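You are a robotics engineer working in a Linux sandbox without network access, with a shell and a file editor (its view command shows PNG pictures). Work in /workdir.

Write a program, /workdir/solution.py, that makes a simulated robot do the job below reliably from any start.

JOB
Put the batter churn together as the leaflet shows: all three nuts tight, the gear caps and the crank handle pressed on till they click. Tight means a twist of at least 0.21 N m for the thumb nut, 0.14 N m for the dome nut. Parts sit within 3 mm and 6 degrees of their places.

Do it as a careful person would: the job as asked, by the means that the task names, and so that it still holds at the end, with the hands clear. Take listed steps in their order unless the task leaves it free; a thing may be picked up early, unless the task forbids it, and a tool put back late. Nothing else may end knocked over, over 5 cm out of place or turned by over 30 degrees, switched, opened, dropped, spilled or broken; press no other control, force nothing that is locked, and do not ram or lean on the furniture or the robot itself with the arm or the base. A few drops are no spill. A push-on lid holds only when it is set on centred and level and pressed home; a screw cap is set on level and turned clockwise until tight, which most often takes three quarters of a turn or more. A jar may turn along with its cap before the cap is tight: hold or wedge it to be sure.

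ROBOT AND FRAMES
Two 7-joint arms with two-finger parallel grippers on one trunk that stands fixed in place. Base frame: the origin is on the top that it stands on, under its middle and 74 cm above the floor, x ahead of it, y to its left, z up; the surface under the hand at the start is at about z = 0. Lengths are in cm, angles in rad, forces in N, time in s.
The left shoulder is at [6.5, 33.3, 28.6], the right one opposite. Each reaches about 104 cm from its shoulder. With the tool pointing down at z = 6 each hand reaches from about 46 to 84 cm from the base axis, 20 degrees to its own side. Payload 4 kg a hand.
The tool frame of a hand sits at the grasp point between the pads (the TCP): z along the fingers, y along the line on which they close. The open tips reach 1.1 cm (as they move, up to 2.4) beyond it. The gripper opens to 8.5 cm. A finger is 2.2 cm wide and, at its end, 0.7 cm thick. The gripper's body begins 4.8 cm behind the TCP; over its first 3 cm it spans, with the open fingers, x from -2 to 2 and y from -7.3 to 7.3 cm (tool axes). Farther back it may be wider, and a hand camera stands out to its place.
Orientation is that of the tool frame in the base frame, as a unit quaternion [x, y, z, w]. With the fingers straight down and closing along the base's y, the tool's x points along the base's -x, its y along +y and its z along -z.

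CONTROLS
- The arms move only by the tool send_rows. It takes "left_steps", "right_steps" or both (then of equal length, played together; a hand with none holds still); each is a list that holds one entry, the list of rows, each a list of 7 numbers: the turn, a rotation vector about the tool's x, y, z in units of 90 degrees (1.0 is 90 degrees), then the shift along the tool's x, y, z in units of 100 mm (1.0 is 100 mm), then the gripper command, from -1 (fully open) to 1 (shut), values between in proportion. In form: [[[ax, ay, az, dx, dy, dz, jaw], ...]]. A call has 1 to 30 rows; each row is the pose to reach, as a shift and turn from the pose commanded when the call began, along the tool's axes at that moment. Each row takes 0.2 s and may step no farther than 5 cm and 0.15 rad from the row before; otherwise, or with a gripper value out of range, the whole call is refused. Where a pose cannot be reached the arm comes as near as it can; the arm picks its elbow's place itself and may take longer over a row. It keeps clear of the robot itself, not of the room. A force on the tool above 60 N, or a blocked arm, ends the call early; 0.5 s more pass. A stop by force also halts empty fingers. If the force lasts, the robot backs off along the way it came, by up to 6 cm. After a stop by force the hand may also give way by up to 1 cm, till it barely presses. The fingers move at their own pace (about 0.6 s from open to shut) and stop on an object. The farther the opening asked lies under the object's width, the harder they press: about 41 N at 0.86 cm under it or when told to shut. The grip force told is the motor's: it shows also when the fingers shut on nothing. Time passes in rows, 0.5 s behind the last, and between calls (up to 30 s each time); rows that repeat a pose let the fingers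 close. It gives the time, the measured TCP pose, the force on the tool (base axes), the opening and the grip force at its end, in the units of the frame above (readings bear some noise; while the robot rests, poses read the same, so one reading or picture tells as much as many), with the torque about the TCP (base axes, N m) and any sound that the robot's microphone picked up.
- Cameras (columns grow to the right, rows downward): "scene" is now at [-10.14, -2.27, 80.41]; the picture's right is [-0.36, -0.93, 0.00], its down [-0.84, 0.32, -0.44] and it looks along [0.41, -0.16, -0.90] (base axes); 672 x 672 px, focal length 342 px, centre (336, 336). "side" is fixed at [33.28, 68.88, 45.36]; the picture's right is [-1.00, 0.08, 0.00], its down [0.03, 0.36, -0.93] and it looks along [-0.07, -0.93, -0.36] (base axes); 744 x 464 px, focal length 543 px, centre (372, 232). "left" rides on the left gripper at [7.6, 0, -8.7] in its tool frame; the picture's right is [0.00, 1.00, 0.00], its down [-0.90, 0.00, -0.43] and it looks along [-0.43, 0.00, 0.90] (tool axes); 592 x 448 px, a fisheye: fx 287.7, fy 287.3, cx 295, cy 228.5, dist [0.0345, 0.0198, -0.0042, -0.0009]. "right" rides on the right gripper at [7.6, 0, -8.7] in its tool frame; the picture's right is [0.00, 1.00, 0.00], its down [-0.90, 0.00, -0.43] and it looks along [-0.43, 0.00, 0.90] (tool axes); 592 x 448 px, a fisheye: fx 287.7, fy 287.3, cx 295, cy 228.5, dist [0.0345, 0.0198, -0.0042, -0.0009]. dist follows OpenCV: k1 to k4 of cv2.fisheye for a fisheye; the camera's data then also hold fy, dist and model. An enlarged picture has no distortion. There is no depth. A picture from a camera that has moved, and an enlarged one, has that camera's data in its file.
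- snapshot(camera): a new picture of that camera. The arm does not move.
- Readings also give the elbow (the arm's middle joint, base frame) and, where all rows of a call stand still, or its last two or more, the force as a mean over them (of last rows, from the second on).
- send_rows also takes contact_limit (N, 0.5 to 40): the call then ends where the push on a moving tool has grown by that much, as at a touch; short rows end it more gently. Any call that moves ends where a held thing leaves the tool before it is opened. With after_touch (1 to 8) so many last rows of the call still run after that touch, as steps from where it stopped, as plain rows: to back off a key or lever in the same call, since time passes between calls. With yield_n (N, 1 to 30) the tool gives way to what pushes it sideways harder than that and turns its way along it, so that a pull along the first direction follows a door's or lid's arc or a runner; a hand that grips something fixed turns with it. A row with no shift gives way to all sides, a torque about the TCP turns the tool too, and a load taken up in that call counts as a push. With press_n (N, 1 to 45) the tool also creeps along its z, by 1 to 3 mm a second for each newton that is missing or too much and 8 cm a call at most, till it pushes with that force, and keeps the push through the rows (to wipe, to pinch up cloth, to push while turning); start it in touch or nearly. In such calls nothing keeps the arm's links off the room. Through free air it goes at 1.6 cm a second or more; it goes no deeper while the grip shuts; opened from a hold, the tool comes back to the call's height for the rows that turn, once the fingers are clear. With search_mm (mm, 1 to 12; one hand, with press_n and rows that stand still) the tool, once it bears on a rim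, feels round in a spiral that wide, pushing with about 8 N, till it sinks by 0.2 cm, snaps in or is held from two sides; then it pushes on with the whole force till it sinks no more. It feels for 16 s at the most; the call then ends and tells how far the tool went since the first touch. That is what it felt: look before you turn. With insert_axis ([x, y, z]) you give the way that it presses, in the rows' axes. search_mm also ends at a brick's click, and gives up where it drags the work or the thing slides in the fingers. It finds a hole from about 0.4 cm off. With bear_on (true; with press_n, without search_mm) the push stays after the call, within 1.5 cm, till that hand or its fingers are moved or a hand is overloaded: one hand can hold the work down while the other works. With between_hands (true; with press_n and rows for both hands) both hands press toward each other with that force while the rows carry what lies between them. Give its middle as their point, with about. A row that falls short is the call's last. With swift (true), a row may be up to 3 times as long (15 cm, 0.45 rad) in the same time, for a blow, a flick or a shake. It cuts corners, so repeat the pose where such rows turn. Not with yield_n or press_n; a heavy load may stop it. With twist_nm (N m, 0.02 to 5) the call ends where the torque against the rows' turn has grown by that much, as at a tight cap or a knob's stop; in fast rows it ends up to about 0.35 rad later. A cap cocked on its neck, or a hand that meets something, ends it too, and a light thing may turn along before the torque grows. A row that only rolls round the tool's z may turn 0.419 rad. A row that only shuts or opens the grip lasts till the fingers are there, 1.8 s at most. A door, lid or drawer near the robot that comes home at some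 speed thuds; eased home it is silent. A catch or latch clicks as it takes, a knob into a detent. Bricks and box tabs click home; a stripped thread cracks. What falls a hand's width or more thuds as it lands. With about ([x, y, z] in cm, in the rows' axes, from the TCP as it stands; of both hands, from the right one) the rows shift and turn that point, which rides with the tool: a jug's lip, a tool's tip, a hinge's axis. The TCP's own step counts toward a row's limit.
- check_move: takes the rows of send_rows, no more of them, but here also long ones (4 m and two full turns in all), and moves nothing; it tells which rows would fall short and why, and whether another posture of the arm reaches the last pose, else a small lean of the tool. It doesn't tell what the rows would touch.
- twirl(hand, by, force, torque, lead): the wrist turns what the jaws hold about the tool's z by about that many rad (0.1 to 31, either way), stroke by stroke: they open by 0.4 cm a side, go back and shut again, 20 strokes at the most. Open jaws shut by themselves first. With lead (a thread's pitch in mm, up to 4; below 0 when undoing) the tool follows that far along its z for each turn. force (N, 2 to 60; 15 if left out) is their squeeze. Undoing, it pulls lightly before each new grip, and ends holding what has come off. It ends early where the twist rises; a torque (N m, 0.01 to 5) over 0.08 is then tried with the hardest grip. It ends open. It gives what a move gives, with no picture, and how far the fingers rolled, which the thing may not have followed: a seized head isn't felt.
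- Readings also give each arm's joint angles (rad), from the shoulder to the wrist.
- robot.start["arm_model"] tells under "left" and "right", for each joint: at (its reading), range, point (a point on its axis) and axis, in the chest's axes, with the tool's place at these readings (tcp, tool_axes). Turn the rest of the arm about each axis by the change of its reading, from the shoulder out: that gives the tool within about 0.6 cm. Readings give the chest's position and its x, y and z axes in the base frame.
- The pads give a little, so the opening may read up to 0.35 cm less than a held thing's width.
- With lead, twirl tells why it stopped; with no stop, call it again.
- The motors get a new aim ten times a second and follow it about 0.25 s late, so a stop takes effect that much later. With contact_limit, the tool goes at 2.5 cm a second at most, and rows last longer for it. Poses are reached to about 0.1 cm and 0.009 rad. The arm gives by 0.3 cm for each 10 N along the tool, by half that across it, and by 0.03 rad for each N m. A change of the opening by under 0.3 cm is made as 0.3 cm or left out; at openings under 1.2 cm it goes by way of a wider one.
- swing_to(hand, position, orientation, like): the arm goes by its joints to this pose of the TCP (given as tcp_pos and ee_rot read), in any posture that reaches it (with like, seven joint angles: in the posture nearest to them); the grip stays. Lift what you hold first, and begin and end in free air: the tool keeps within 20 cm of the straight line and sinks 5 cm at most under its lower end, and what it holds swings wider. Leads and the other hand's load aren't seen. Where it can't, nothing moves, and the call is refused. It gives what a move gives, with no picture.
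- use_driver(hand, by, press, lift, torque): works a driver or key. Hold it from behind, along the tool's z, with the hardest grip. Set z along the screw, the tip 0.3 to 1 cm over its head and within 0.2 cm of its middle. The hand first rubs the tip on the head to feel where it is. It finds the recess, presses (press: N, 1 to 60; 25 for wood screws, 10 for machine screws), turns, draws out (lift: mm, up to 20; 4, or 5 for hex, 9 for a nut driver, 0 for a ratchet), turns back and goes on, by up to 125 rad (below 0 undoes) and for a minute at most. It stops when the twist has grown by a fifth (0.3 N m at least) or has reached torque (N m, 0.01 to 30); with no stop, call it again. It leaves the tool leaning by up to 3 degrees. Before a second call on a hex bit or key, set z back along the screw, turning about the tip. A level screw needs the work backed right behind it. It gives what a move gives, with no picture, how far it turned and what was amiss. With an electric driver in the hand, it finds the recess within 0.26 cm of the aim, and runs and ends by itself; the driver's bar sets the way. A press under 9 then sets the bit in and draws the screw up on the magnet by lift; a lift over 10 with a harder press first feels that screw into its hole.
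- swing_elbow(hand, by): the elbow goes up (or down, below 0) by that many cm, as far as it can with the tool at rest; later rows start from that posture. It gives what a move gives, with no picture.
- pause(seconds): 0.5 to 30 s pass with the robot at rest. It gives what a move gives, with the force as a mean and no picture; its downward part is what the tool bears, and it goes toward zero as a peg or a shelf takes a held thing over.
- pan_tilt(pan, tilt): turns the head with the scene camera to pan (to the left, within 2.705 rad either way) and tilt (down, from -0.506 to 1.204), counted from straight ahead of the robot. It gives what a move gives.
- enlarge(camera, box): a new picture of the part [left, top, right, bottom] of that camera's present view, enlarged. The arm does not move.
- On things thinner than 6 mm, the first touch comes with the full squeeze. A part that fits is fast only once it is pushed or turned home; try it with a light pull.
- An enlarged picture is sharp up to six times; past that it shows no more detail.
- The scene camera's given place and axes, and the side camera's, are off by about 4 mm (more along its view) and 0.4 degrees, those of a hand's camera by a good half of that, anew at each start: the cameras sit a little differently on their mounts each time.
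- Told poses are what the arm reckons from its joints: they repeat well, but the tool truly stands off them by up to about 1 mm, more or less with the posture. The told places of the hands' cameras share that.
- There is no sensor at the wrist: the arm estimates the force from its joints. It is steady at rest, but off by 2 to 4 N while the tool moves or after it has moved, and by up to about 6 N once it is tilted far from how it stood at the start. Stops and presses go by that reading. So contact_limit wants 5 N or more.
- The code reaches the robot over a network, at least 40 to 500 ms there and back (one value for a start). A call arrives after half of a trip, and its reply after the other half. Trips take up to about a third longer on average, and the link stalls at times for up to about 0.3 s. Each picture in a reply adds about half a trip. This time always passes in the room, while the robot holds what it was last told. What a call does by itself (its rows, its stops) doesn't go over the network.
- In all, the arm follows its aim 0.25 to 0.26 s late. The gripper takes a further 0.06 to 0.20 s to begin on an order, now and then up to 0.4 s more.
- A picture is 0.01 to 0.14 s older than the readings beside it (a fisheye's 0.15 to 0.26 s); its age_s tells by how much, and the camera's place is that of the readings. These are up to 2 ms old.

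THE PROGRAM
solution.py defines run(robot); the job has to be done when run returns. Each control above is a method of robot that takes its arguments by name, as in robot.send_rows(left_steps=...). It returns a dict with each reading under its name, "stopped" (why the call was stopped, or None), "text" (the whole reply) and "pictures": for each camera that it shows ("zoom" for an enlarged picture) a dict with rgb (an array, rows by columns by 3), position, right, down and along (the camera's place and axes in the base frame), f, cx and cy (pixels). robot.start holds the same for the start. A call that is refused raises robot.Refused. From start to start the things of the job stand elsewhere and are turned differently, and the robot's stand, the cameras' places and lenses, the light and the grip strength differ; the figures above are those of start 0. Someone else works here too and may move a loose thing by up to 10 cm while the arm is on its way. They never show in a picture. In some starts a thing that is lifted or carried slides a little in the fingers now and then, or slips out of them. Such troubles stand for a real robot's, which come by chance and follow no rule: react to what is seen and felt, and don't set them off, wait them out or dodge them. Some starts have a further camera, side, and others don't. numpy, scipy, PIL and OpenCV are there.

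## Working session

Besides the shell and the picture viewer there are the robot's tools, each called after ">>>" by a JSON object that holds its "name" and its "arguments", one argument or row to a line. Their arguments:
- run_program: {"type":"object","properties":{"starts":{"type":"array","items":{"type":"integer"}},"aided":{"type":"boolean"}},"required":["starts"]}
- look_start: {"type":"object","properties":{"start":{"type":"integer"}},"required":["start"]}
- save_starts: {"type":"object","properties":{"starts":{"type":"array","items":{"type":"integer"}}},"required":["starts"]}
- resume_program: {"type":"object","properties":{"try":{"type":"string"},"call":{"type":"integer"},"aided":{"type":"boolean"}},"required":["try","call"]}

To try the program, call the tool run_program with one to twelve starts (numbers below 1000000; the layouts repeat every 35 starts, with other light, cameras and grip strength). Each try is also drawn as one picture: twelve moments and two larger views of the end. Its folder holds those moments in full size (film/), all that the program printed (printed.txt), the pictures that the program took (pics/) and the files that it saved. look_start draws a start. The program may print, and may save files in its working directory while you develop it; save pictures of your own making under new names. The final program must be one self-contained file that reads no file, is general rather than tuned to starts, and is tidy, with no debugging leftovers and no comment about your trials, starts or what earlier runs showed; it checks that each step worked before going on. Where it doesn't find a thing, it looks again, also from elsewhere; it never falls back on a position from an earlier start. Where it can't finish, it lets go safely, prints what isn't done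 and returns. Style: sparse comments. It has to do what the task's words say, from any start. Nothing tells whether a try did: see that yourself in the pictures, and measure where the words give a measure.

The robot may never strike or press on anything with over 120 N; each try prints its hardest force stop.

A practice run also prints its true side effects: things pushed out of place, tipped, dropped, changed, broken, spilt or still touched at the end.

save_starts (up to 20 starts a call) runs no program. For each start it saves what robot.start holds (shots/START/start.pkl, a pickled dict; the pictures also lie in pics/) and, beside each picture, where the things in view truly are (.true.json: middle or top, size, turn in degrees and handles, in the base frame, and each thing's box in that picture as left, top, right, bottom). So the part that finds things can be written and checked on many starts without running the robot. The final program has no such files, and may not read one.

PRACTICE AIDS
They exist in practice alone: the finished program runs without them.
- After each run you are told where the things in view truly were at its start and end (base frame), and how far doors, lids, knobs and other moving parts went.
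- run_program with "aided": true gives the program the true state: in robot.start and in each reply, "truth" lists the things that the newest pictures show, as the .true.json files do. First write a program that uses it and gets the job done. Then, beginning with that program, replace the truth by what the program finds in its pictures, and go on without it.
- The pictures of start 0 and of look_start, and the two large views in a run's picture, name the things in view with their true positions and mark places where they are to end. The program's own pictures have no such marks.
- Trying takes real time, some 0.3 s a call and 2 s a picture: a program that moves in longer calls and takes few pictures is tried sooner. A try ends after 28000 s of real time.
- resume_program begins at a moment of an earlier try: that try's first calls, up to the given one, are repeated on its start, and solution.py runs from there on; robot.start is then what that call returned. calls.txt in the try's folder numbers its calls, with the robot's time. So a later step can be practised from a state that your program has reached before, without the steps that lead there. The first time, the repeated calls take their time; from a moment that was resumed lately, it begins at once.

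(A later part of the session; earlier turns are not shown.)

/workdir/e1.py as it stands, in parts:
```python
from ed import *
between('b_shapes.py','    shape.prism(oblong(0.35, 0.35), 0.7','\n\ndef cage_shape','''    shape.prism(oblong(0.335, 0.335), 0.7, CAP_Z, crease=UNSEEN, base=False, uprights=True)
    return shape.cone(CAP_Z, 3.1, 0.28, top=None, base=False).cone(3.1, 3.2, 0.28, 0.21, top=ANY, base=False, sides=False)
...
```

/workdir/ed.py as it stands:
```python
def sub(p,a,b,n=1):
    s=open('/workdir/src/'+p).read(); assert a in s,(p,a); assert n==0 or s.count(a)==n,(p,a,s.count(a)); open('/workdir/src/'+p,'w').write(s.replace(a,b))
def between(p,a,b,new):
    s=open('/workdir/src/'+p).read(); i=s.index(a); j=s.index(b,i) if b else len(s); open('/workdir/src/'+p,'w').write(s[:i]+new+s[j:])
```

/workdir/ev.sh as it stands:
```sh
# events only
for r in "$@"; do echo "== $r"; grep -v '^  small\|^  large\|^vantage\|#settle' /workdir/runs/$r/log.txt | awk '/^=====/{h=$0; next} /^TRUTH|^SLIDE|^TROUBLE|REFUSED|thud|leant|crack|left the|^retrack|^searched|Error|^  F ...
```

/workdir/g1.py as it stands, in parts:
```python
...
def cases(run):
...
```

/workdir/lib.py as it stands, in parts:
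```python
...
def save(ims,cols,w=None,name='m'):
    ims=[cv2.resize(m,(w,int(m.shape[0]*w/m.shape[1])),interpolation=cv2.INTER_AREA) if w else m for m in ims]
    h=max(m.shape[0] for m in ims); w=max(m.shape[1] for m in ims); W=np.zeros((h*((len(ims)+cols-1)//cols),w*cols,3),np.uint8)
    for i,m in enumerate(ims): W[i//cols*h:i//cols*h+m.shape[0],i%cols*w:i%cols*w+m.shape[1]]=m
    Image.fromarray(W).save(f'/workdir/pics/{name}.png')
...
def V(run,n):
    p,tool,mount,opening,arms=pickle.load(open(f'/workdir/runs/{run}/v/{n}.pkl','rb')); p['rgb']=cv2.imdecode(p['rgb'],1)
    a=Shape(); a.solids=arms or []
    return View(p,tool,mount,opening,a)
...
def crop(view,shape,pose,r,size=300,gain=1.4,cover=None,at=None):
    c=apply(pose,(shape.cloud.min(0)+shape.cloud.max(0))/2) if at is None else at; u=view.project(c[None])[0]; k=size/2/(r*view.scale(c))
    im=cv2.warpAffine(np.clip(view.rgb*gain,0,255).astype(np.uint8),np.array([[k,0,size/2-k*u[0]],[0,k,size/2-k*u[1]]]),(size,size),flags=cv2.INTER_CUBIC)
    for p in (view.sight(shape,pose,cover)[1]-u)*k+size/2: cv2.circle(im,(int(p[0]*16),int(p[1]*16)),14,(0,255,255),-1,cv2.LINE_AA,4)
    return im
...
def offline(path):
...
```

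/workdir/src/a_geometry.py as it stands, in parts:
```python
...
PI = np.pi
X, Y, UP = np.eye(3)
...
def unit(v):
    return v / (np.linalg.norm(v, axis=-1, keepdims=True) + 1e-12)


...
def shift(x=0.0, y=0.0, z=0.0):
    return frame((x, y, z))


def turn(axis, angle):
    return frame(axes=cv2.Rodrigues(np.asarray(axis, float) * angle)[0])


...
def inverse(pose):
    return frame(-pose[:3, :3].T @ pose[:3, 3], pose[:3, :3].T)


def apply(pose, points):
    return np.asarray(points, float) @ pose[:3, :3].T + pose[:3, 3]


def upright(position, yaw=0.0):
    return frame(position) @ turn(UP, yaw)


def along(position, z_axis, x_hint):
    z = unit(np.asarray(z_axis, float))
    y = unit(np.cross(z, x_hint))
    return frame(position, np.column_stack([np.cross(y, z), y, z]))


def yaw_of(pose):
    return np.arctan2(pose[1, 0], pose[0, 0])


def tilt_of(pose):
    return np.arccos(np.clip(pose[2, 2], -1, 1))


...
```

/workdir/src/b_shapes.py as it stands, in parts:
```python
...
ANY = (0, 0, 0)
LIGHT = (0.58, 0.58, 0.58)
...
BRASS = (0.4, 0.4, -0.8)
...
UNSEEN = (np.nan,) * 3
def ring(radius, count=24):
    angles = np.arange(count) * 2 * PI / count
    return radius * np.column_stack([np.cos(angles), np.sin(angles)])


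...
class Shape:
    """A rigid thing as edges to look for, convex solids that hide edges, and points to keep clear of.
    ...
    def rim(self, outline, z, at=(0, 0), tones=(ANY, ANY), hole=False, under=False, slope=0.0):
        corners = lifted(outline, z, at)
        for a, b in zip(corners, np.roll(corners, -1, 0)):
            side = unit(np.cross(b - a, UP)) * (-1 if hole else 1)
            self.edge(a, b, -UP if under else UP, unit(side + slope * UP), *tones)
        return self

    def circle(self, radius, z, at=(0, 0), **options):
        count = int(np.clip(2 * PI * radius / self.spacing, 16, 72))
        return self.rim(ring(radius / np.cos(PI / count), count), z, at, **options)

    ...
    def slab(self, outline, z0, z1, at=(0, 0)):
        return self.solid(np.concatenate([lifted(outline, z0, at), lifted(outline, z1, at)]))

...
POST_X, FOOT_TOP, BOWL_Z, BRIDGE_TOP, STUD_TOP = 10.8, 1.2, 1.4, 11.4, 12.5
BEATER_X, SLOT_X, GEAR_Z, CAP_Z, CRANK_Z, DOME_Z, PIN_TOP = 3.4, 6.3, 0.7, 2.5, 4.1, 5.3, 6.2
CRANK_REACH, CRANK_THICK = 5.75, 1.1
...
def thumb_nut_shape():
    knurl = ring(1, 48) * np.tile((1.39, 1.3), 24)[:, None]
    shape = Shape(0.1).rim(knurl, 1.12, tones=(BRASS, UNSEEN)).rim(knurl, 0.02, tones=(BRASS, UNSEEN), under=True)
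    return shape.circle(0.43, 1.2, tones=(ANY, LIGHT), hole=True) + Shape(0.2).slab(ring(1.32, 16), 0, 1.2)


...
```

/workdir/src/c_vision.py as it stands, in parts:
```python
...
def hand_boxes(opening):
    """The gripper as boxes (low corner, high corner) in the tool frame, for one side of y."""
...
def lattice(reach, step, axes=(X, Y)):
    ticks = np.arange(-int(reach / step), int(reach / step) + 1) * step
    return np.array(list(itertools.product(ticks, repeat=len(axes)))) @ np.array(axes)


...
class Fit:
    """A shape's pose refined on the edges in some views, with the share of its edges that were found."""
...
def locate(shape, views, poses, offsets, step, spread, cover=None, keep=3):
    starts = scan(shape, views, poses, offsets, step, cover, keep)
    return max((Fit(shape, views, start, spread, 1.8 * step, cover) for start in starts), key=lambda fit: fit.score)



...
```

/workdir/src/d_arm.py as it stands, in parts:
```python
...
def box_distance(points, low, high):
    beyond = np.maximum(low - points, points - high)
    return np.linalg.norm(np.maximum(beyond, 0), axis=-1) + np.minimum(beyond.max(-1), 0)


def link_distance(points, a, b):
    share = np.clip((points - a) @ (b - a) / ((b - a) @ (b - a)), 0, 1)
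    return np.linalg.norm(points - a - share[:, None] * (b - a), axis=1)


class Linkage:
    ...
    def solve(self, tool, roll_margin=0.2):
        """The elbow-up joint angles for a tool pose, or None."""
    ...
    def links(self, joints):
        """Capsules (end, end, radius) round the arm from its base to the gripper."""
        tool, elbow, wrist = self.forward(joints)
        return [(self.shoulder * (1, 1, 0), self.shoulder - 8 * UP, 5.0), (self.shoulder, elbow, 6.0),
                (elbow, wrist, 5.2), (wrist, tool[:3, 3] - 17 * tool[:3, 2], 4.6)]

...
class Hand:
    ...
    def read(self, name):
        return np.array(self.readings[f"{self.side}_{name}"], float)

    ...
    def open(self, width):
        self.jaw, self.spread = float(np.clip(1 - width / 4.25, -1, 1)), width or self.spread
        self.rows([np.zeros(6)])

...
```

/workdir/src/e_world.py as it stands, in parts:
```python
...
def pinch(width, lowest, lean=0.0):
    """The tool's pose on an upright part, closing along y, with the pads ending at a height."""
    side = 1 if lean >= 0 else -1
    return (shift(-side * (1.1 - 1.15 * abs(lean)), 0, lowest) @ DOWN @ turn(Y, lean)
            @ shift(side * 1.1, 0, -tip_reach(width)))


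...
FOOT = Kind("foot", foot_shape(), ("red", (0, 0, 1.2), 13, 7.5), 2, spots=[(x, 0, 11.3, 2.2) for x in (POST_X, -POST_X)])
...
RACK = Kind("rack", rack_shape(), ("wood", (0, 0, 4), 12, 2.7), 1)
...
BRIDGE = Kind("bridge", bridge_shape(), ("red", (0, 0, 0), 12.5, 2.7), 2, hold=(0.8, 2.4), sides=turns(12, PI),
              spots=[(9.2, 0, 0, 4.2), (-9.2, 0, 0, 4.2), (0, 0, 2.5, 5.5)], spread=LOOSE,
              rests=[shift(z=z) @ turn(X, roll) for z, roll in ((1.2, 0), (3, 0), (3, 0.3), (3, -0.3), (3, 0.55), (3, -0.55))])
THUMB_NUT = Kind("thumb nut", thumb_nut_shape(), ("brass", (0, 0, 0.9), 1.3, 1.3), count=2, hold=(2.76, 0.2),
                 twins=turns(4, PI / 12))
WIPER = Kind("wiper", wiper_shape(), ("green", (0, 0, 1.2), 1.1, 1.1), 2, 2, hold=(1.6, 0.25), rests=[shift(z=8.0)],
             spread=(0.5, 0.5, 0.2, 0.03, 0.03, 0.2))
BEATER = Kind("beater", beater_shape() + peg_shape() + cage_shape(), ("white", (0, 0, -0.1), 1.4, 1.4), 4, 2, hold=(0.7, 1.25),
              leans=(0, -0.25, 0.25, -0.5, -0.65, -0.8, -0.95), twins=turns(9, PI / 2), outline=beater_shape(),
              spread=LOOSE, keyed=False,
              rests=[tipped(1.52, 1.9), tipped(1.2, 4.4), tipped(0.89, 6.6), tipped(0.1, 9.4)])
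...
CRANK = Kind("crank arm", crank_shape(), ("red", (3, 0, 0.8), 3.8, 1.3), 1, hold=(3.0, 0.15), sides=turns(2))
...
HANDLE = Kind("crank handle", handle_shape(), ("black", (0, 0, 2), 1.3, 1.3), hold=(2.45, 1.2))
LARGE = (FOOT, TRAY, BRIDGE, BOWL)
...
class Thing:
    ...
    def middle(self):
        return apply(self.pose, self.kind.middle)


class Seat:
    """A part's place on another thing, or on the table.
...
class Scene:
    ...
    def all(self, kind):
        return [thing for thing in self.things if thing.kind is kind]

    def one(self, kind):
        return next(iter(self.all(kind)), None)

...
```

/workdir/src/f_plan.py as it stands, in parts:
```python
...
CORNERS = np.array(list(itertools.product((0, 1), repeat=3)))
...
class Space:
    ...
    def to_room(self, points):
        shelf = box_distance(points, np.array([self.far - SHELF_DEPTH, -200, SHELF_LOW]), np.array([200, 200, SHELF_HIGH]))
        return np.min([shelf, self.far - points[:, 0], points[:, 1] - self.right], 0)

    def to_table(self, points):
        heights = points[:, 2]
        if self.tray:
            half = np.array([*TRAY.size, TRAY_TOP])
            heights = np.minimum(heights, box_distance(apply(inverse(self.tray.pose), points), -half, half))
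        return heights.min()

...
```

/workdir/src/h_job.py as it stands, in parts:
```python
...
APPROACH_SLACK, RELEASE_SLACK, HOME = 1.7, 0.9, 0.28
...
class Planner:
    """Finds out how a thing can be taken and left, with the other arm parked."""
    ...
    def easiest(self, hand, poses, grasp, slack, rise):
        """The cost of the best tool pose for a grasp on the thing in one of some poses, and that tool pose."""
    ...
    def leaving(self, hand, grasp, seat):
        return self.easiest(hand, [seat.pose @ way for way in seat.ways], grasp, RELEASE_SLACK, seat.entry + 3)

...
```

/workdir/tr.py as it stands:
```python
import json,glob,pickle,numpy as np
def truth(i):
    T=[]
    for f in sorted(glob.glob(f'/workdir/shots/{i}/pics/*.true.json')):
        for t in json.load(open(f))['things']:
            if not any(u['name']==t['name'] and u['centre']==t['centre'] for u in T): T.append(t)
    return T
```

View /workdir/pics/m.png

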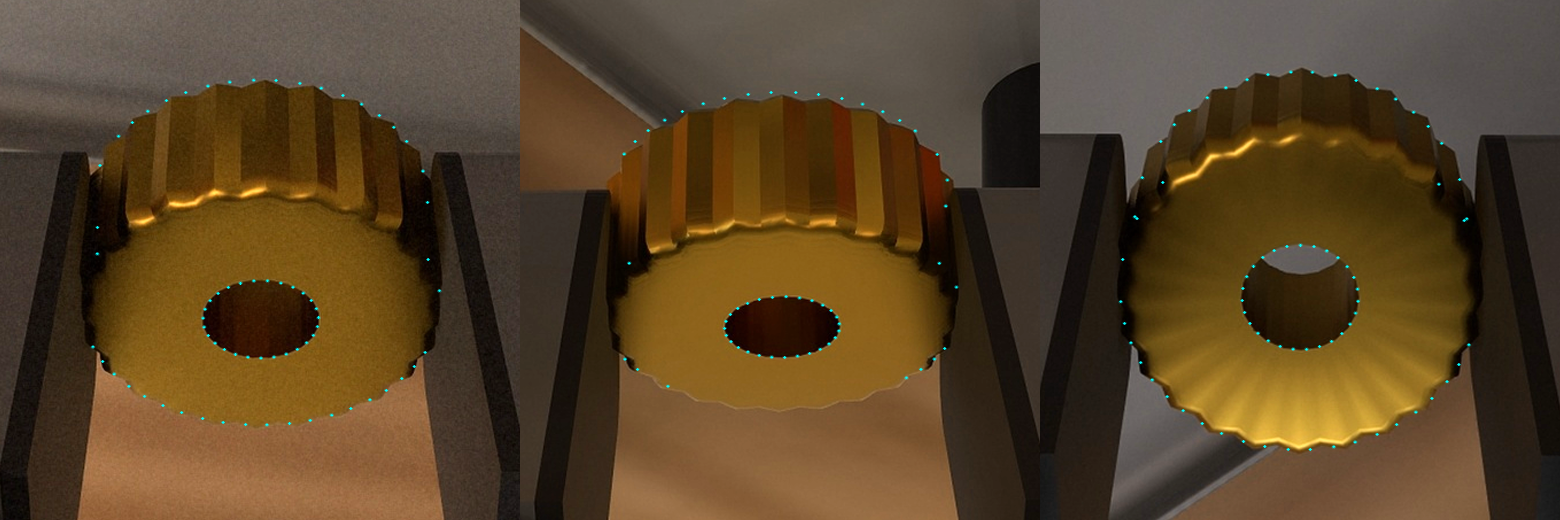

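```bash
cd /workdir && cat > g3.py <<'E'
exec(open('g1.py').read().split("if __name__")[0])
from scipy.optimize import minimize
D=[]
for s in (0,1,2,4,5,6,7,8):
    run=f'022_start{s}'
    for kind,side,n,pos,tcp,yaw in cases(run):
        if kind is not THUMB_NUT: continue
        v=V(run,n); p=pos+v.tool[:3,3]-tcp
        fit=locate(kind.shape,[v],[upright(p,yaw+k) for k in np.arange(-.13,.14,.03)],lattice(.1,.05),.05,(.05,.05,.02,.004,.004,.1),keep=5)
        D.append((v,p,fit.pose))
def model(tip,root,z0,z1,hole):
    knurl = ring(1, 48) * np.tile((tip, root), 24)[:, None]
    shape = Shape(0.1).rim(knurl, z1, tones=(BRASS, UNSEEN)).rim(knurl, z0, tones=(BRASS, UNSEEN), under=True)
    return shape.circle(hole, 1.2, tones=(ANY, LIGHT), hole=True) + Shape(0.2).slab(ring(1.32, 16), 0.1, 1.1)
for a in [(1.39,1.3,.02,1.12,.43),(1.39,1.3,.08,1.12,.43),(1.385,1.29,.08,1.12,.425),(1.385,1.29,.1,1.1,.425),(1.38,1.28,.08,1.12,.42),(1.39,1.28,.1,1.1,.42),(1.38,1.27,.06,1.14,.42),(1.4,1.28,.1,1.1,.43)]:
    m=model(*a); b=[];sc=[]
    for v,p,pose in D:
        f=Fit(m,[v],pose,(.3,.3,.3,.004,.004,.1),.15); b.append((f.pose[:3,3]-p)@unit(p-v.eye)*10); sc.append(f.score)
    print(a,np.round(np.mean(sc),3),np.round(np.mean(b),2),np.round(np.std(b),2),np.round(b,1))
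E
python g3.py; grep -c . runs/022_start4/log.txt; grep -n '^held\|^=====' runs/022_start4/log.txt | cut -c1-120 | head -30
```

```text
(1.39, 1.3, 0.02, 1.12, 0.43) 0.793 1.1 0.63 [0.9 1.  0.4 1.8 0.2 0.4 0.8 1.9 0.5 2.5 1.5 1.3 0.9 1.2]
(1.39, 1.3, 0.08, 1.12, 0.43) 0.83 -0.19 0.28 [-0.2  0.  -0.3 -0.1 -0.6 -0.3 -0.4  0.4 -0.7  0.3 -0.2 -0.4 -0.2  0. ]
(1.385, 1.29, 0.08, 1.12, 0.425) 0.821 -0.81 0.31 [-0.8 -0.6 -1.  -0.6 -1.2 -1.  -1.  -0.2 -1.3 -0.2 -0.8 -1.  -0.9 -0.6]
(1.385, 1.29, 0.1, 1.1, 0.425) 0.8 -1.58 0.27 [-1.7 -1.4 -1.6 -1.5 -1.8 -1.7 -1.8 -1.1 -2.1 -1.1 -1.6 -1.8 -1.6 -1.4]
(1.38, 1.28, 0.08, 1.12, 0.42) 0.771 -1.31 0.31 [-1.3 -1.2 -1.5 -1.  -1.7 -1.5 -1.5 -0.8 -1.8 -0.7 -1.2 -1.4 -1.5 -1.1]
(1.39, 1.28, 0.1, 1.1, 0.42) 0.748 -1.88 0.21 [-1.8 -1.7 -1.9 -1.7 -2.2 -1.9 -2.1 -1.5 -2.2 -1.8 -2.  -2.1 -1.9 -1.7]
(1.38, 1.27, 0.06, 1.14, 0.42) 0.75 -0.64 0.46 [-0.7 -0.6 -1.  -0.1 -1.2 -1.1 -0.9 -0.  -1.2  0.3 -0.3 -0.5 -1.  -0.5]
(1.4, 1.28, 0.1, 1.1, 0.43) 0.714 -1.25 0.2 [-1.1 -1.1 -1.1 -1.  -1.3 -1.1 -1.4 -1.2 -1.5 -1.5 -1.5 -1.6 -1.3 -1. ]
353
89:===== bowl left 0.41 lean 0.12 [44.91 44.9   3.75]
101:held 48 [0.84, 0.84, 0.85] 0 [ 0.   -0.    0.    0.01  0.   -0.01]
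108:held 54 [0.84, 0.85, 0.86] 0 [-0.    0.05 -0.   -0.   -0.    0.  ]
118:===== bridge right 0.1 lean 0.0 [21.13 33.21  3.43]
132:held 62 [0.51, 0.72, 0.77] 1 [ 0.53 -0.08  0.16  0.02 -0.14  0.03]
138:held 70 [0.35, 0.78, 0.46] 1 [-0.05  0.28  0.05  0.04 -0.04 -0.39]
149:===== thumb nut left 0.54 lean 0.15 [ 22.43 -24.05   0.95]
164:held 78 [0.71, 0.76, 0.55] 1 [ 0.16  0.31  0.13 -0.   -0.05  0.  ]
170:held 82 [0.72, 0.76, 0.75] 0 [-0.18  0.19 -0.03  0.    0.   -0.01]
180:===== tighten right 0.0
200:===== thumb nut left 0.55 lean 0.15 [ 21.22 -29.75   0.95]
215:held 90 [0.71, 0.73, 0.6] 0 [ 0.04  0.14  0.02  0.   -0.    0.  ]
222:held 94 [0.54, 0.73, 0.41] 1 [-0.35  0.03 -0.02  0.14 -0.01 -0.98]
228:held 98 [0.75, 0.78, 0.76] 0 [-0.14  0.2  -0.03  0.   -0.   -0.08]
238:===== tighten right 0.0
261:===== wiper right 1.59 lean 0.0 [ 45.27 -34.96   5.17]
274:held 106 [0.54, 0.58, 0.68] 1 [ 0.05  0.32  0.02 -0.07  0.03  0.13]
286:held 110 [0.36, 0.48, 0.63] 2 [-1.95  0.12  5.3   0.1   0.57 -0.07]
295:held 114 [0.44, 0.52, 0.58] 1 [-0.46  0.   -0.01 -0.01 -0.   -0.05]
312:===== wiper right 1.4 lean 0.0 [ 45.19 -29.43   5.3 ]
323:held 118 [0.66, 0.77, 0.8] 1 [0.26 0.2  0.03 0.06 0.06 0.07]
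330:held 122 [0.58, 0.69, 0.71] 1 [ 0.87  0.06  0.04 -0.02 -0.05 -0.  ]
```

```bash
cd /workdir && python - <<'E'
from ed import *
sub('b_shapes.py','.rim(knurl, 0.02, tones','.rim(knurl, 0.075, tones')
sub('b_shapes.py','Shape(0.2).slab(ring(1.32, 16), 0, 1.2)','Shape(0.2).slab(ring(1.32, 16), 0.05, 1.15)')
E
cat > g2.py <<'E'
exec(open('g1.py').read().split("if __name__")[0])
ims=[]
for s,i,K_ in ((0,0,WIPER),(8,0,WIPER),(5,0,WIPER),(0,0,HANDLE),(8,0,HANDLE),(8,0,CRANK)):
    run=f'022_start{s}'
    kind,side,n,pos,tcp,yaw=[c for c in cases(run) if c[0] is K_][i]
    v=V(run,n); p=pos+v.tool[:3,3]-tcp
    fit=locate(kind.shape,[v],[upright(p,yaw+k) for k in (0,PI/2)],lattice(.05,.05),.1,(.05,.05,.01,.004,.004,.1),keep=5)
    print(v.rgb.shape,round(fit.score,2),round(np.degrees(yaw)),round(np.degrees(yaw_of(fit.pose))))
    ims.append(crop(v,kind.shape,fit.pose,{WIPER:3.6,HANDLE:2.3,CRANK:5}[kind],440,gain=2 if kind is HANDLE else 1.4,at=p+(0,0,-.8) if kind is WIPER else None))
save(ims,3)
E
python g2.py
```

```text
(592, 592, 3) 0.64 -88 -90
(592, 592, 3) 0.34 -87 -89
(592, 592, 3) 0.59 -90 -91
(592, 592, 3) 0.67 -104 -104
(592, 592, 3) 0.6 -91 -1
(592, 592, 3) 0.58 -90 -90
```

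View /workdir/pics/m.png

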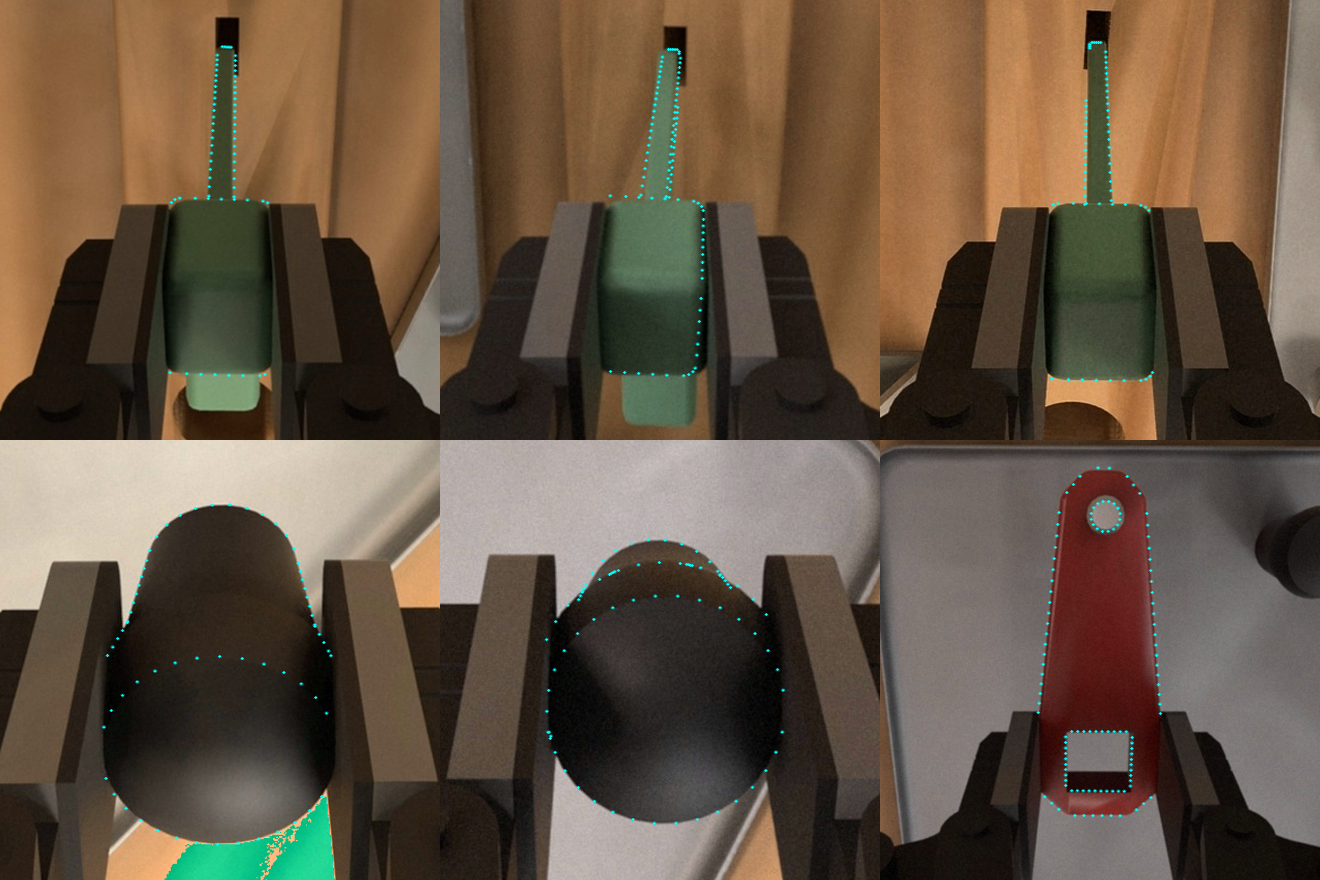

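```bash
cd /workdir && cat > p1.py <<'E'
exec(open('lib.py').read())
import time
w=offline('022_start2/ck_end.pkl')
for t in w.scene.things:
    if t.kind in LARGE+(RACK,): print(t.kind.name,t.middle.round(1),round(np.degrees(yaw_of(t.pose))),round(np.degrees(tilt_of(t.pose))),t.fitted)
print(w.scene.walls,w.left.linkage.shoulder,w.right.linkage.shoulder)
foot=w.scene.one(FOOT); seat=Seat(foot, shift(z=BRIDGE_TOP), 2.3, FOOT.spots - (0, 0, BRIDGE_TOP, 0))
b=w.scene.one(BRIDGE); P=Planner(w,b)
for hand in w.hands:
  for lean in BRIDGE.leans+(-0.6,):
    row=[]
    for side in BRIDGE.sides:
        g=side@pinch(BRIDGE.width,BRIDGE.lowest,lean)
        a=P.easiest(hand,[b.pose],g,APPROACH_SLACK,4.5)[0]; c=P.leaving(hand,g,seat)[0]
        row.append(('%.0f'%a if a<99 else '-')+('%.0f'%c if c<99 else '-'))
    print(hand.side,lean,' '.join(row))
E
python p1.py; W=135 sh ev.sh 022_start2 | head -20
```

```text
foot [29.6 14.5  6.2] 12 0 True
tray [ 28.1 -12.7   0.5] 84 0 False
rack [ 45.  -23.8   2. ] -77 0 False
bridge [17.9 40.5  4.7] 103 26 False
bowl [29.6 14.5  5.1] -78 0 True
(np.float64(74.15139367113976), np.float64(-48.400000000000375)) [ 6.   32.99 28.58] [  6.   -33.01  28.58]
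left 0 -0 -0 -0 -0 -0 -0 -0 -0 -0 -0 -0 -0
left 0.15 -0 -0 -1 -1 -0 -0 -0 -0 -0 -0 -0 -0
left 0.3 -1 -1 -1 -1 -1 -1 -1 -1 -0 -0 -1 -1
left 0.45 -1 -1 -1 -1 -1 -1 -1 -- -- -- -- --
left 0.6 -2 -2 -2 -2 -2 -2 -- -- -- -- -- --
left -0.2 -0 -0 -0 -0 -0 -0 -0 -0 -0 -0 -0 -0
left -0.4 -1 -1 -1 -1 -1 -1 -1 -1 -1 -1 -1 -1
left -0.6 -1 -1 -1 -1 -1 -1 -1 -1 -1 -1 -1 -1
right 0 -0 -0 -0 -0 -0 -0 -0 -0 -0 -0 -0 -0
right 0.15 -0 -0 -0 -0 -0 -0 -0 -0 -0 -1 -1 -0
right 0.3 -1 -1 -0 -0 -0 -0 -1 -1 -1 -1 -1 -1
right 0.45 -1 -1 -1 -1 -1 -1 -1 -1 -1 -1 -1 -1
right 0.6 -1 -1 -1 -1 -1 -1 -1 -1 -1 -2 -2 -1
right -0.2 -0 -0 -0 -0 -0 -0 -0 -0 -0 -0 -0 -0
right -0.4 -1 -1 -1 -1 -1 -1 -1 -1 -1 -1 -1 -1
right -0.6 -1 -1 -1 21 11 11 -1 -1 -1 -1 -1 -1
== 022_start2
===== bowl left 0.41 lean 0.12 [41.56 37.12 3.59]
TROUBLE the bowl is not where it was
===== bowl left 0.61 lean 0.12 [41.6 36.94 3.74]
TROUBLE no hand can bring the bridge to its place
TROUBLE no hand can bring the bridge to its place
TROUBLE no hand can bring the bridge to its place
TROUBLE no hand can bring the bridge to its place
TROUBLE no hand can bring the bridge to its place
TROUBLE no hand can bring the bridge to its place
TROUBLE no hand can bring the bridge to its place
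real 366 cpu 109 calls 122 pics 58
```

View /workdir/runs/022_start2/film.png

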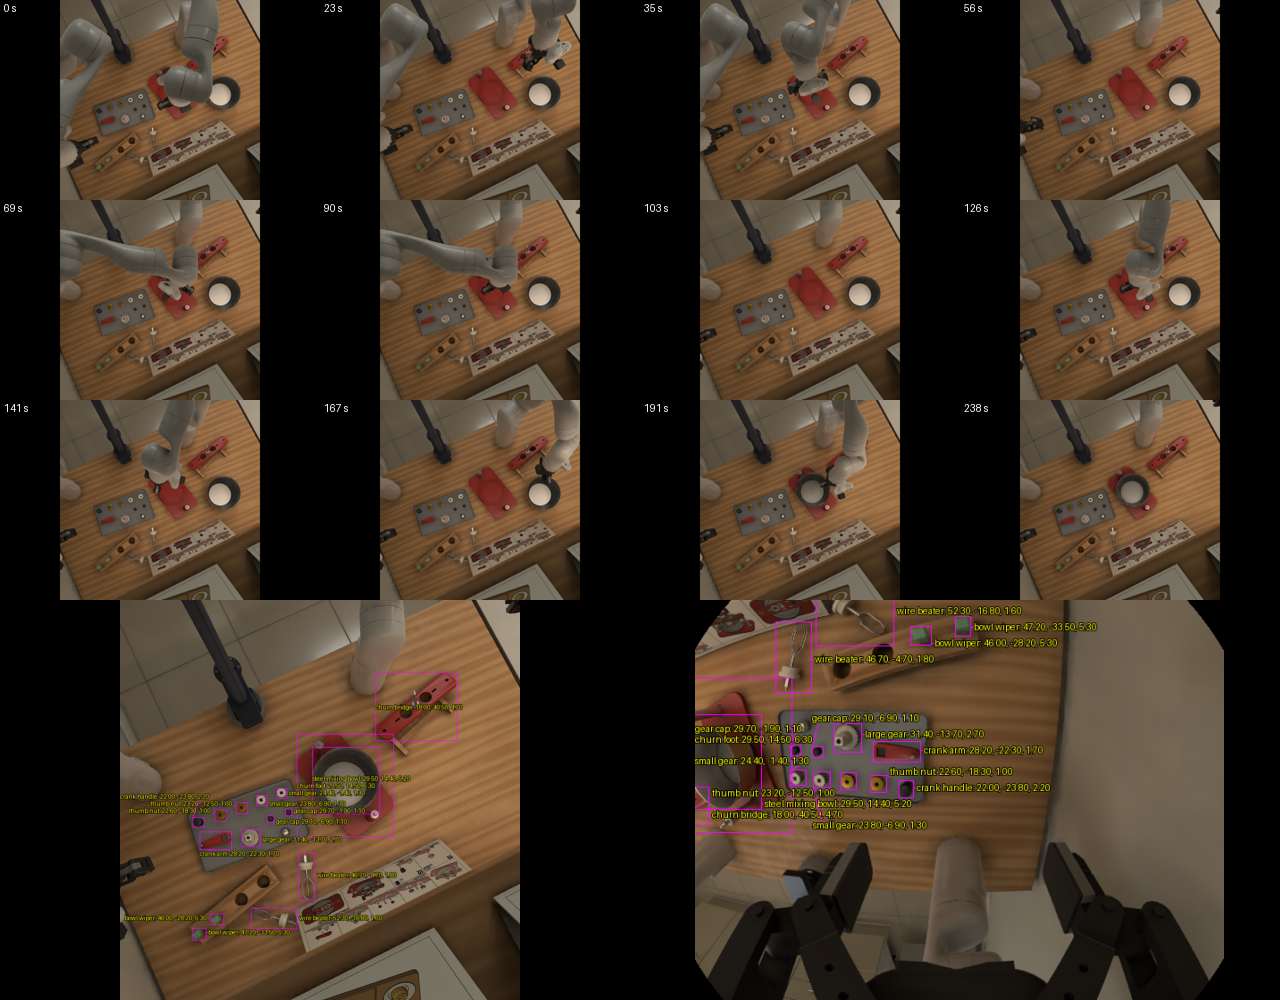

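```bash
cd /workdir && cat > p2.py <<'E'
exec(open('lib.py').read())
def why(space,tool,opening,load=None):
    j=space.linkage.solve(tool,0.35)
    if j is None: return 'ik'
    self=space; links=self.linkage.links(j); boxes, local = hand_boxes(opening), inverse(tool)
    corners = np.where(CORNERS[:, None], boxes[:, 1], boxes[:, 0]).reshape(-1, 3)
    corners = apply(tool, np.r_[corners, corners * (1, -1, 1)])
    g={'room':self.to_room(corners).min() - 0.7,'table':self.to_table(corners) + 0.3}
    for nm,points, extra in (('things',self.things, 0), ('bulk',self.bulk, 1.5)):
        near=apply(local,points); near[:,1]=abs(near[:,1]); d=box_distance(near[:, None], boxes[:, 0], boxes[:, 1]); g[nm+str(d.min(0).argmin())]=d.min()-extra
    for i,(a, b, radius) in enumerate(links[1:]):
        line = a + np.linspace(0.15, 1, 8)[:, None] * (b - a)
        g[f'link{i}']=link_distance(self.coarse, a, b).min() - radius - 1.2; g[f'lroom{i}']=self.to_room(line).min() - radius - 0.8
    front = np.r_[corners, [links[3][0], links[3][1]]]; body = np.r_[np.zeros(len(corners)), links[3][2], links[3][2]]
    g['self']=min((link_distance(front, a, b) - body).min() - radius - 1.5 for a, b, radius in links[:2])
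    k=min(g,key=g.get); return f'{k}:{g[k]:.1f}'
if __name__=='__main__':
  w=offline('022_start2/ck_end.pkl'); b=w.scene.one(BRIDGE); P=Planner(w,b); print(b.pose[:3,2])
  for hand in w.hands:
    for lean in (0,-0.2,-0.4,-0.6,-0.8,-1.0):
        print(hand.side,lean,[why(P.spaces[hand],b.pose@tw@side@pinch(BRIDGE.width,BRIDGE.lowest,lean),2.5) for tw in BRIDGE.symmetries for side in BRIDGE.sides[::3]])
  w=offline('022_start4/ck_end.pkl'); br=w.scene.one(BRIDGE); print(w.scene.walls,br.pose[:3,3],np.degrees(yaw_of(br.pose)))
  seat=Seat(br,shift(BEATER_X),8.85,[(0,0,0,3.2)])
  for b in w.scene.all(BEATER):
    P=Planner(w,b); print(b.pose[:3,3],b.pose[:3,2],b.fitted); level=along(b.pose[:3, 3], b.pose[:3, 2], UP)
    for hand in w.hands:
      for lean in (-.5,-.65,-.8,-.95,-1.1,-1.5):
        g=pinch(BEATER.width,BEATER.lowest,lean)
        print(hand.side,lean,why(P.spaces[hand],level@g,2.4),why(P.spaces[hand],level@turn(UP,PI)@g,2.4),round(P.easiest(hand,[level],g,APPROACH_SLACK,4.5)[0],1),round(P.leaving(hand,g,seat)[0],1))
E
python p2.py; W=135 sh ev.sh 022_start4 | tail -14
```

```text
[-0.42 -0.12  0.9 ]
left 0 ['ik', 'ik', 'ik', 'ik', 'ik', 'ik', 'ik', 'ik']
left -0.2 ['ik', 'ik', 'ik', 'ik', 'ik', 'ik', 'ik', 'ik']
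left -0.4 ['ik', 'ik', 'ik', 'ik', 'ik', 'ik', 'ik', 'ik']
left -0.6 ['ik', 'ik', 'ik', 'ik', 'ik', 'ik', 'ik', 'ik']
left -0.8 ['self:2.7', 'ik', 'ik', 'ik', 'ik', 'ik', 'ik', 'table:4.5']
left -1.0 ['table:3.0', 'ik', 'ik', 'ik', 'ik', 'self:3.2', 'table:4.9', 'table:4.4']
right 0 ['link1:-5.8', 'link1:-5.8', 'link1:-5.8', 'link1:-5.8', 'ik', 'link1:-5.8', 'link1:-5.8', 'link1:-5.8']
right -0.2 ['ik', 'ik', 'link2:-5.6', 'link1:-6.0', 'ik', 'link1:-5.6', 'link1:-5.6', 'ik']
right -0.4 ['ik', 'ik', 'link2:-5.6', 'link2:-5.4', 'ik', 'link1:-2.8', 'ik', 'ik']
right -0.6 ['ik', 'ik', 'link2:-5.3', 'link2:-5.1', 'bulk3:-2.1', 'bulk5:0.9', 'ik', 'ik']
right -0.8 ['ik', 'ik', 'link0:-6.1', 'link2:-5.1', 'bulk3:-1.5', 'bulk5:2.2', 'ik', 'ik']
right -1.0 ['ik', 'ik', 'link0:-6.5', 'link2:-4.0', 'ik', 'bulk2:3.1', 'ik', 'ik']
(np.float64(74.40851510918941), np.float64(-49.00000000000037)) [26.67  6.74 11.4 ] 10.53632998925016
[50.66 24.4   1.48] [0.79 0.61 0.06] False
left -0.5 ik ik inf 0.8
left -0.65 lroom1:-3.8 ik inf 1.1
left -0.8 link2:-2.5 ik inf 1.6
left -0.95 link2:-1.9 ik inf 2.4
left -1.1 things3:-1.2 ik inf 7.1
left -1.5 things0:-0.1 ik inf inf
right -0.5 ik ik inf 0.8
right -0.65 ik ik inf 1.1
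right -0.8 ik ik inf 2.1
right -0.95 ik ik inf 3.0
right -1.1 ik ik inf 3.3
right -1.5 ik ik inf inf
[ 61.45 -19.26   1.87] [0.43 0.9  0.07] False
left -0.5 ik ik inf 0.8
left -0.65 ik ik inf 1.1
left -0.8 ik ik inf 1.6
left -0.95 ik ik inf 2.4
left -1.1 ik ik inf 7.1
left -1.5 ik ik inf inf
right -0.5 ik ik inf 0.8
right -0.65 ik ik inf 1.1
right -0.8 ik ik inf 2.1
right -0.95 link2:-5.3 ik inf 3.0
right -1.1 link2:-5.1 ik inf 3.3
right -1.5 things5:-0.3 ik inf inf
SLIDE 309 bowl wiper [5.64 38.8 17.07] -> [5.38 38.89 15.34] at [45.3 -29.3 5.3] -90.0 0
SLIDE 310 bowl wiper [5.38 38.89 15.34] -> [5.3 38.91 10.71] at [45.3 -29.3 5.3] -90.0 0
SLIDE 311 bowl wiper [5.3 38.91 10.71] -> [5.23 38.95 9.08] at [45.3 -29.3 5.3] -90.0 0
TRUTH 312 bowl wiper [32.6, 7.9, 9.0] 12.0 4 -> [32.7, 8.0, 8.9] 11.0 0
===== wiper right 1.4 lean 0.0 [45.19 -29.43 5.3]
SLIDE 341 bowl wiper [0.19 -0.13 5.16] -> [-0.1 -0.01 5.33] at [20.2 5.5 14.8] -169.0 0
TROUBLE no hand can bring the beater to its place
TROUBLE no hand can bring the beater to its place
TROUBLE no hand can bring the beater to its place
TROUBLE no hand can bring the beater to its place
TROUBLE no hand can bring the beater to its place
TROUBLE no hand can bring the beater to its place
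TROUBLE no hand can bring the beater to its place
real 1240 cpu 290 calls 349 pics 122
```

```bash
cd /workdir && for s in 5 8; do awk '/===== large gear/{c=1} c' runs/022_start$s/log.txt | grep '^=====\|^far\|^near\|^track\|^retrack\|^seat\|^lowered\|^searched\|^confirm\|^TROUBLE\|^respin\|^TRUTH.*\(crank\|foot\)' | sed 's/  */ /g; s/\[ /[/g; s/ \]/]/g' | cut -c1-125; done; grep -B4 -A1 'TRUTH.*wiper.*-> .* 84.0' runs/022_start0/log.txt | cut -c1-150 | tail -8
```

```text
===== large gear right 0.13 lean 0.0 [31.49 -49. 2.66]
far large gear 190 0.84 226 [0.08 0.16 0.05 0. 0. 0.]
near 191 0.79 422 0.82 [31.65 -49.08 0.46] tilt 0.0
track 193 0.67 390 [0.91 -0.41 -0.19 0. -0. -0.05]
seat 194 0.74 233 [-0.64 0.48 -0.22 0.01 0.01 -0.05]
lowered 0.08 [0.19 -0.08]
confirm 199 0.8 177 [0.45 -0.12 0.77 -0.05 -0.01 -0.03] [26.75 -17.13 12.16]
===== crank arm right 0.5 lean 0.0 [29.6 -58.04 1.56]
far crank arm 200 0.69 133 [0.01 0.26 -0.12 0. 0. -0.01]
near 201 0.58 269 0.65 [29.65 -55.47 0.4] tilt 0.0
track 203 0.69 191 [-0.61 0.45 -0.2 0. -0. -0.07]
respin 204 0.72 192 [0.48 -0.17 0.32 0.02 0.01 0.08]
seat 205 0.67 331 [0.57 -0.04 -0.3 0. -0. 0.]
lowered 0.02 [-0.12 0.03]
TRUTH 675 crank arm [25.7, -14.8, 16.8] 114.0 1 -> [25.7, -14.7, 16.6] 114.0 6
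confirm 208 0.7 128 [-0.58 -0.23 1.13 0.02 1. -0.01] [26.81 -17.18 15.58]
===== dome nut right 0.0 lean 0.0 [32.64 -39.63 1.3]
far dome nut 209 0.91 82 [0.28 -0.38 -0. -0. 0. 0.]
near 210 0.86 174 0.92 [32.92 -40.03 0.43] tilt 0.001
track 212 0.66 377 [0.22 -0.33 -0.32 0.01 0. 0.07]
seat 213 0.8 60 [-0.22 0.46 -0.28 0. -0. -0.]
lowered 0.11 [0.18 0.05]
confirm 216 0.91 91 [0.11 -0.18 1.04 -0.01 -0. -0.] [26.76 -17.09 17.38]
===== tighten left 0.0
track 217 0.63 274 [-0.47 -0.75 -0.14 0. 0. -0.02]
far dome nut 218 0.92 64 [0.01 -0.04 0.04 0. 0. -0.01]
near 219 0.85 155 0.9 [26.79 -17.07 17.34] tilt 0.001
TRUTH 725 crank arm [25.7, -14.7, 16.6] 114.0 6 -> [25.7, -14.7, 16.7] 112.0 4
===== crank handle right 0.0 lean 0.0 [23.69 -60.5 2.16]
far crank handle 221 0.32 72 [0.22 -0.03 -0. 0. 0. 0.]
TROUBLE the crank handle is not where it was
===== crank handle right 0.11 lean 0.0 [23.89 -60.61 1.83]
far crank handle 224 0.44 78 [-0.07 0.04 0.01 0. 0. -0.07]
near 225 0.64 166 0.71 [23.89 -60.54 0.41] tilt 0.003
track 227 0.7 228 [0.92 1.4 -0.17 -0. 0. -0.02]
respin 228 0.73 70 [-1.69 0.99 -0.05 -0.14 1.4 0.05]
seat 229 0.41 105 [-1.77 0.85 0.11 0. -0. 0.12]
TRUTH 767 crank arm [25.7, -14.7, 16.7] 112.0 4 -> [25.8, -14.6, 16.6] 112.0 5
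lowered 1.77 [0.49 0.18]
searched 0.8 [1.29 -2.62]
TRUTH 769 crank arm [25.8, -14.6, 16.6] 112.0 5 -> [25.6, -14.7, 16.6] 116.0 5
searched 0.35 [-0.91 -1.52]
TRUTH 770 crank arm [25.6, -14.7, 16.6] 116.0 5 -> [25.5, -14.9, 16.7] 119.0 4
track 232 0.63 359 [-0.29 -0.24 -0.35 0. -0. 0.03]
respin 233 0.6 80 [-1.16 0.3 -0.02 0.09 -0.21 0.87]
seat 234 0.47 102 [-2.26 0.46 0.86 -0. 0. 0.06]
lowered 0.21 [0.58 0.36]
TRUTH 785 crank arm [25.5, -14.9, 16.7] 119.0 4 -> [25.5, -14.8, 16.6] 119.0 6
TRUTH 786 crank handle [23.9, -11.8, 17.9] 57.0 6 -> [23.9, -11.9, 18.1] 58.0 4
TRUTH 786 crank arm [25.5, -14.8, 16.6] 119.0 6 -> [25.5, -14.8, 16.6] 119.0 4
===== large gear right 0.13 lean 0.0 [30.94 -16.46 2.5]
far large gear 178 0.81 226 [-0.04 -0. 0.23 0. -0. 0.]
near 179 0.73 424 0.78 [30.93 -16.44 0.41] tilt 0.002
track 181 0.57 365 [-0.82 0.16 0.04 -0.01 -0. 0.16]
seat 182 0.7 229 [0.99 0.61 -0.44 0. 0.01 -0.13]
lowered 0.15 [0.22 0.38]
confirm 187 0.75 180 [0.19 0.09 1.24 -0.05 -0.02 0.] [27.04 14.31 12.18]
===== crank arm left 0.75 lean 0.15 [28.59 -25.39 1.62]
far crank arm 188 0.57 136 [0.03 -0.04 -0.06 0. 0. 0.]
near 189 0.63 266 0.68 [28.54 -22.82 0.4] tilt 0.0
track 191 0.57 233 [-1.35 -0.67 -0.28 -0. -0. -0.12]
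respin 192 0.83 200 [-0.05 -0.22 0.09 -0. 0.01 0.1]
seat 193 0.7 411 [-0.06 -0.1 0.11 0.01 -0. -0.01]
lowered 0.0 [0.21 -0.09]
TRUTH 650 crank arm [26.8, 11.7, 16.8] -97.0 1 -> [26.8, 11.6, 16.6] -97.0 7
confirm 196 0.69 128 [-0.46 0.12 -0.31 -0.06 0.9 0.02] [27.03 14.31 15.48]
===== dome nut right 0.07 lean 0.0 [32.59 -7.5 1.3]
far dome nut 197 0.89 85 [0.02 0.08 -0.02 -0. 0. -0.]
near 198 0.67 176 0.8 [32.62 -7.45 0.43] tilt 0.001
track 200 0.5 267 [0.79 0.61 -0.21 -0. -0.01 0.07]
seat 201 0.43 60 [0.37 1.3 -0.2 0. -0. -0.]
lowered 0.08 [-0.79 0.06]
confirm 204 0.89 92 [-0.23 0.83 1.24 0. -0.03 -0.] [27.01 14.34 17.4]
===== tighten right 0.0
track 205 0.5 274 [0.29 -0.09 -0.18 0. -0. -0.]
far dome nut 206 0.83 64 [-0.02 -0.05 0.01 0. 0. 0.09]
near 207 0.86 155 0.88 [27.01 14.3 17.4] tilt 0.002
TRUTH 699 crank arm [26.8, 11.6, 16.6] -97.0 7 -> [26.8, 11.6, 16.7] -97.0 4
===== crank handle left 0.93 lean 0.3 [22.62 -27.66 1.81]
far crank handle 209 0.32 81 [-0.07 -0.02 0.08 0. -0. 0.18]
TROUBLE the crank handle is not where it was
===== crank handle left 1.04 lean 0.3 [22.63 -27.63 2.17]
far crank handle 212 0.7 79 [-0.14 0.01 -0.02 0. 0. 0.]
near 213 0.64 153 0.55 [22.5 -27.59 0.42] tilt 0.0
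track 215 0.54 348 [0.09 -1.14 0.1 0.01 0. -0.06]
respin 216 0.53 77 [0.19 0.04 -0.01 -0.03 -0.16 -0.29]
seat 217 0.31 132 [3.2 0.51 -0.35 -0. 0. 0.01]
track 219 0.54 205 [-0.66 2.27 0.05 0.01 -0. 0.34]
respin 220 0.49 8 [1.43 2.28 0.04 0.07 -0.18 -16.19]
track 221 0.44 353 [0.7 -2.32 0.02 0. -0. -0.22]
retrack 0.53 352 [0.81 -2.86 0.07 0.01 0. -0.32]
respin 222 0.58 58 [-0.49 2.3 0.01 -0.17 0.08 16.06]
track 223 0.5 406 [0.44 0.16 0.19 0.01 0. -0.1]
respin 224 0.58 84 [0.79 0.12 -0.01 0.09 -0.1 0.17]
seat 225 0.35 114 [1.77 0.1 -0.27 0. 0. -0.01]
lowered 0.7 [0.67 -0.06]
searched -0.49 [0.37 -3.06]
TRUTH 766 crank arm [26.8, 11.6, 16.7] -97.0 4 -> [26.8, 11.6, 16.6] -96.0 6
TRUTH 767 crank handle [26.6, 8.3, 17.9] -70.0 5 -> [26.6, 8.3, 18.1] -69.0 4
TRUTH 767 crank arm [26.8, 11.6, 16.6] -96.0 6 -> [26.9, 11.6, 16.7] -95.0 4
lowered -0.01 [-0.11  0.03]
LEFT 442 wire beater [26.2, -19.8, 8.5] 85.0 0
TRUTH 442 bowl wiper [25.8, -22.6, 8.9] 82.0 0 -> [25.8, -22.4, 9.0] 82.0 4
   #442 t1181 l send_ 1r j0.62  [25.05, -19.69, 14.98] F [-0.9, -1.5, -1.4] w 1.6 0.1   
TRUTH 443 bowl wiper [25.8, -22.4, 9.0] 82.0 4 -> [25.8, -22.6, 8.9] 84.0 0
   #443 t1183 l send_ 5r j0.62  [22.43, -19.5, 17.11] F [-1.4, -1.5, -1.4] w 1.6 0.1   
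```

```bash
cd /workdir && rm -rf src_bak2 && cp -r src src_bak2 && cat > h1.py <<'E'
exec(open('lib.py').read())
import re
ims=[]
for run,ns,tr in (('022_start5',(229,230,231),(25.7,-14.7,112)),('022_start8',(225,226,227),(26.8,11.6,-97))):
    w=offline(run+'/ck_tight1d.pkl'); c=w.scene.one(CRANK); print(c.pose[:3,3],np.degrees(yaw_of(c.pose)))
    pose=upright(c.pose[:3,3]+(0,0,.05),np.radians(tr[2]))@turn(Y,.07)
    for n in ns[:2]:
        v=V(run,n); ims.append(crop(v,CRANK.shape,pose,1.8,380,at=apply(pose,(CRANK_REACH,0,1.8)),gain=1.8))
save(ims,4)
E
python h1.py
```

```text
[ 26.86 -17.06  15.5 ] 114.5628844161548
[26.98 14.38 15.5 ] -96.22467751205977
```

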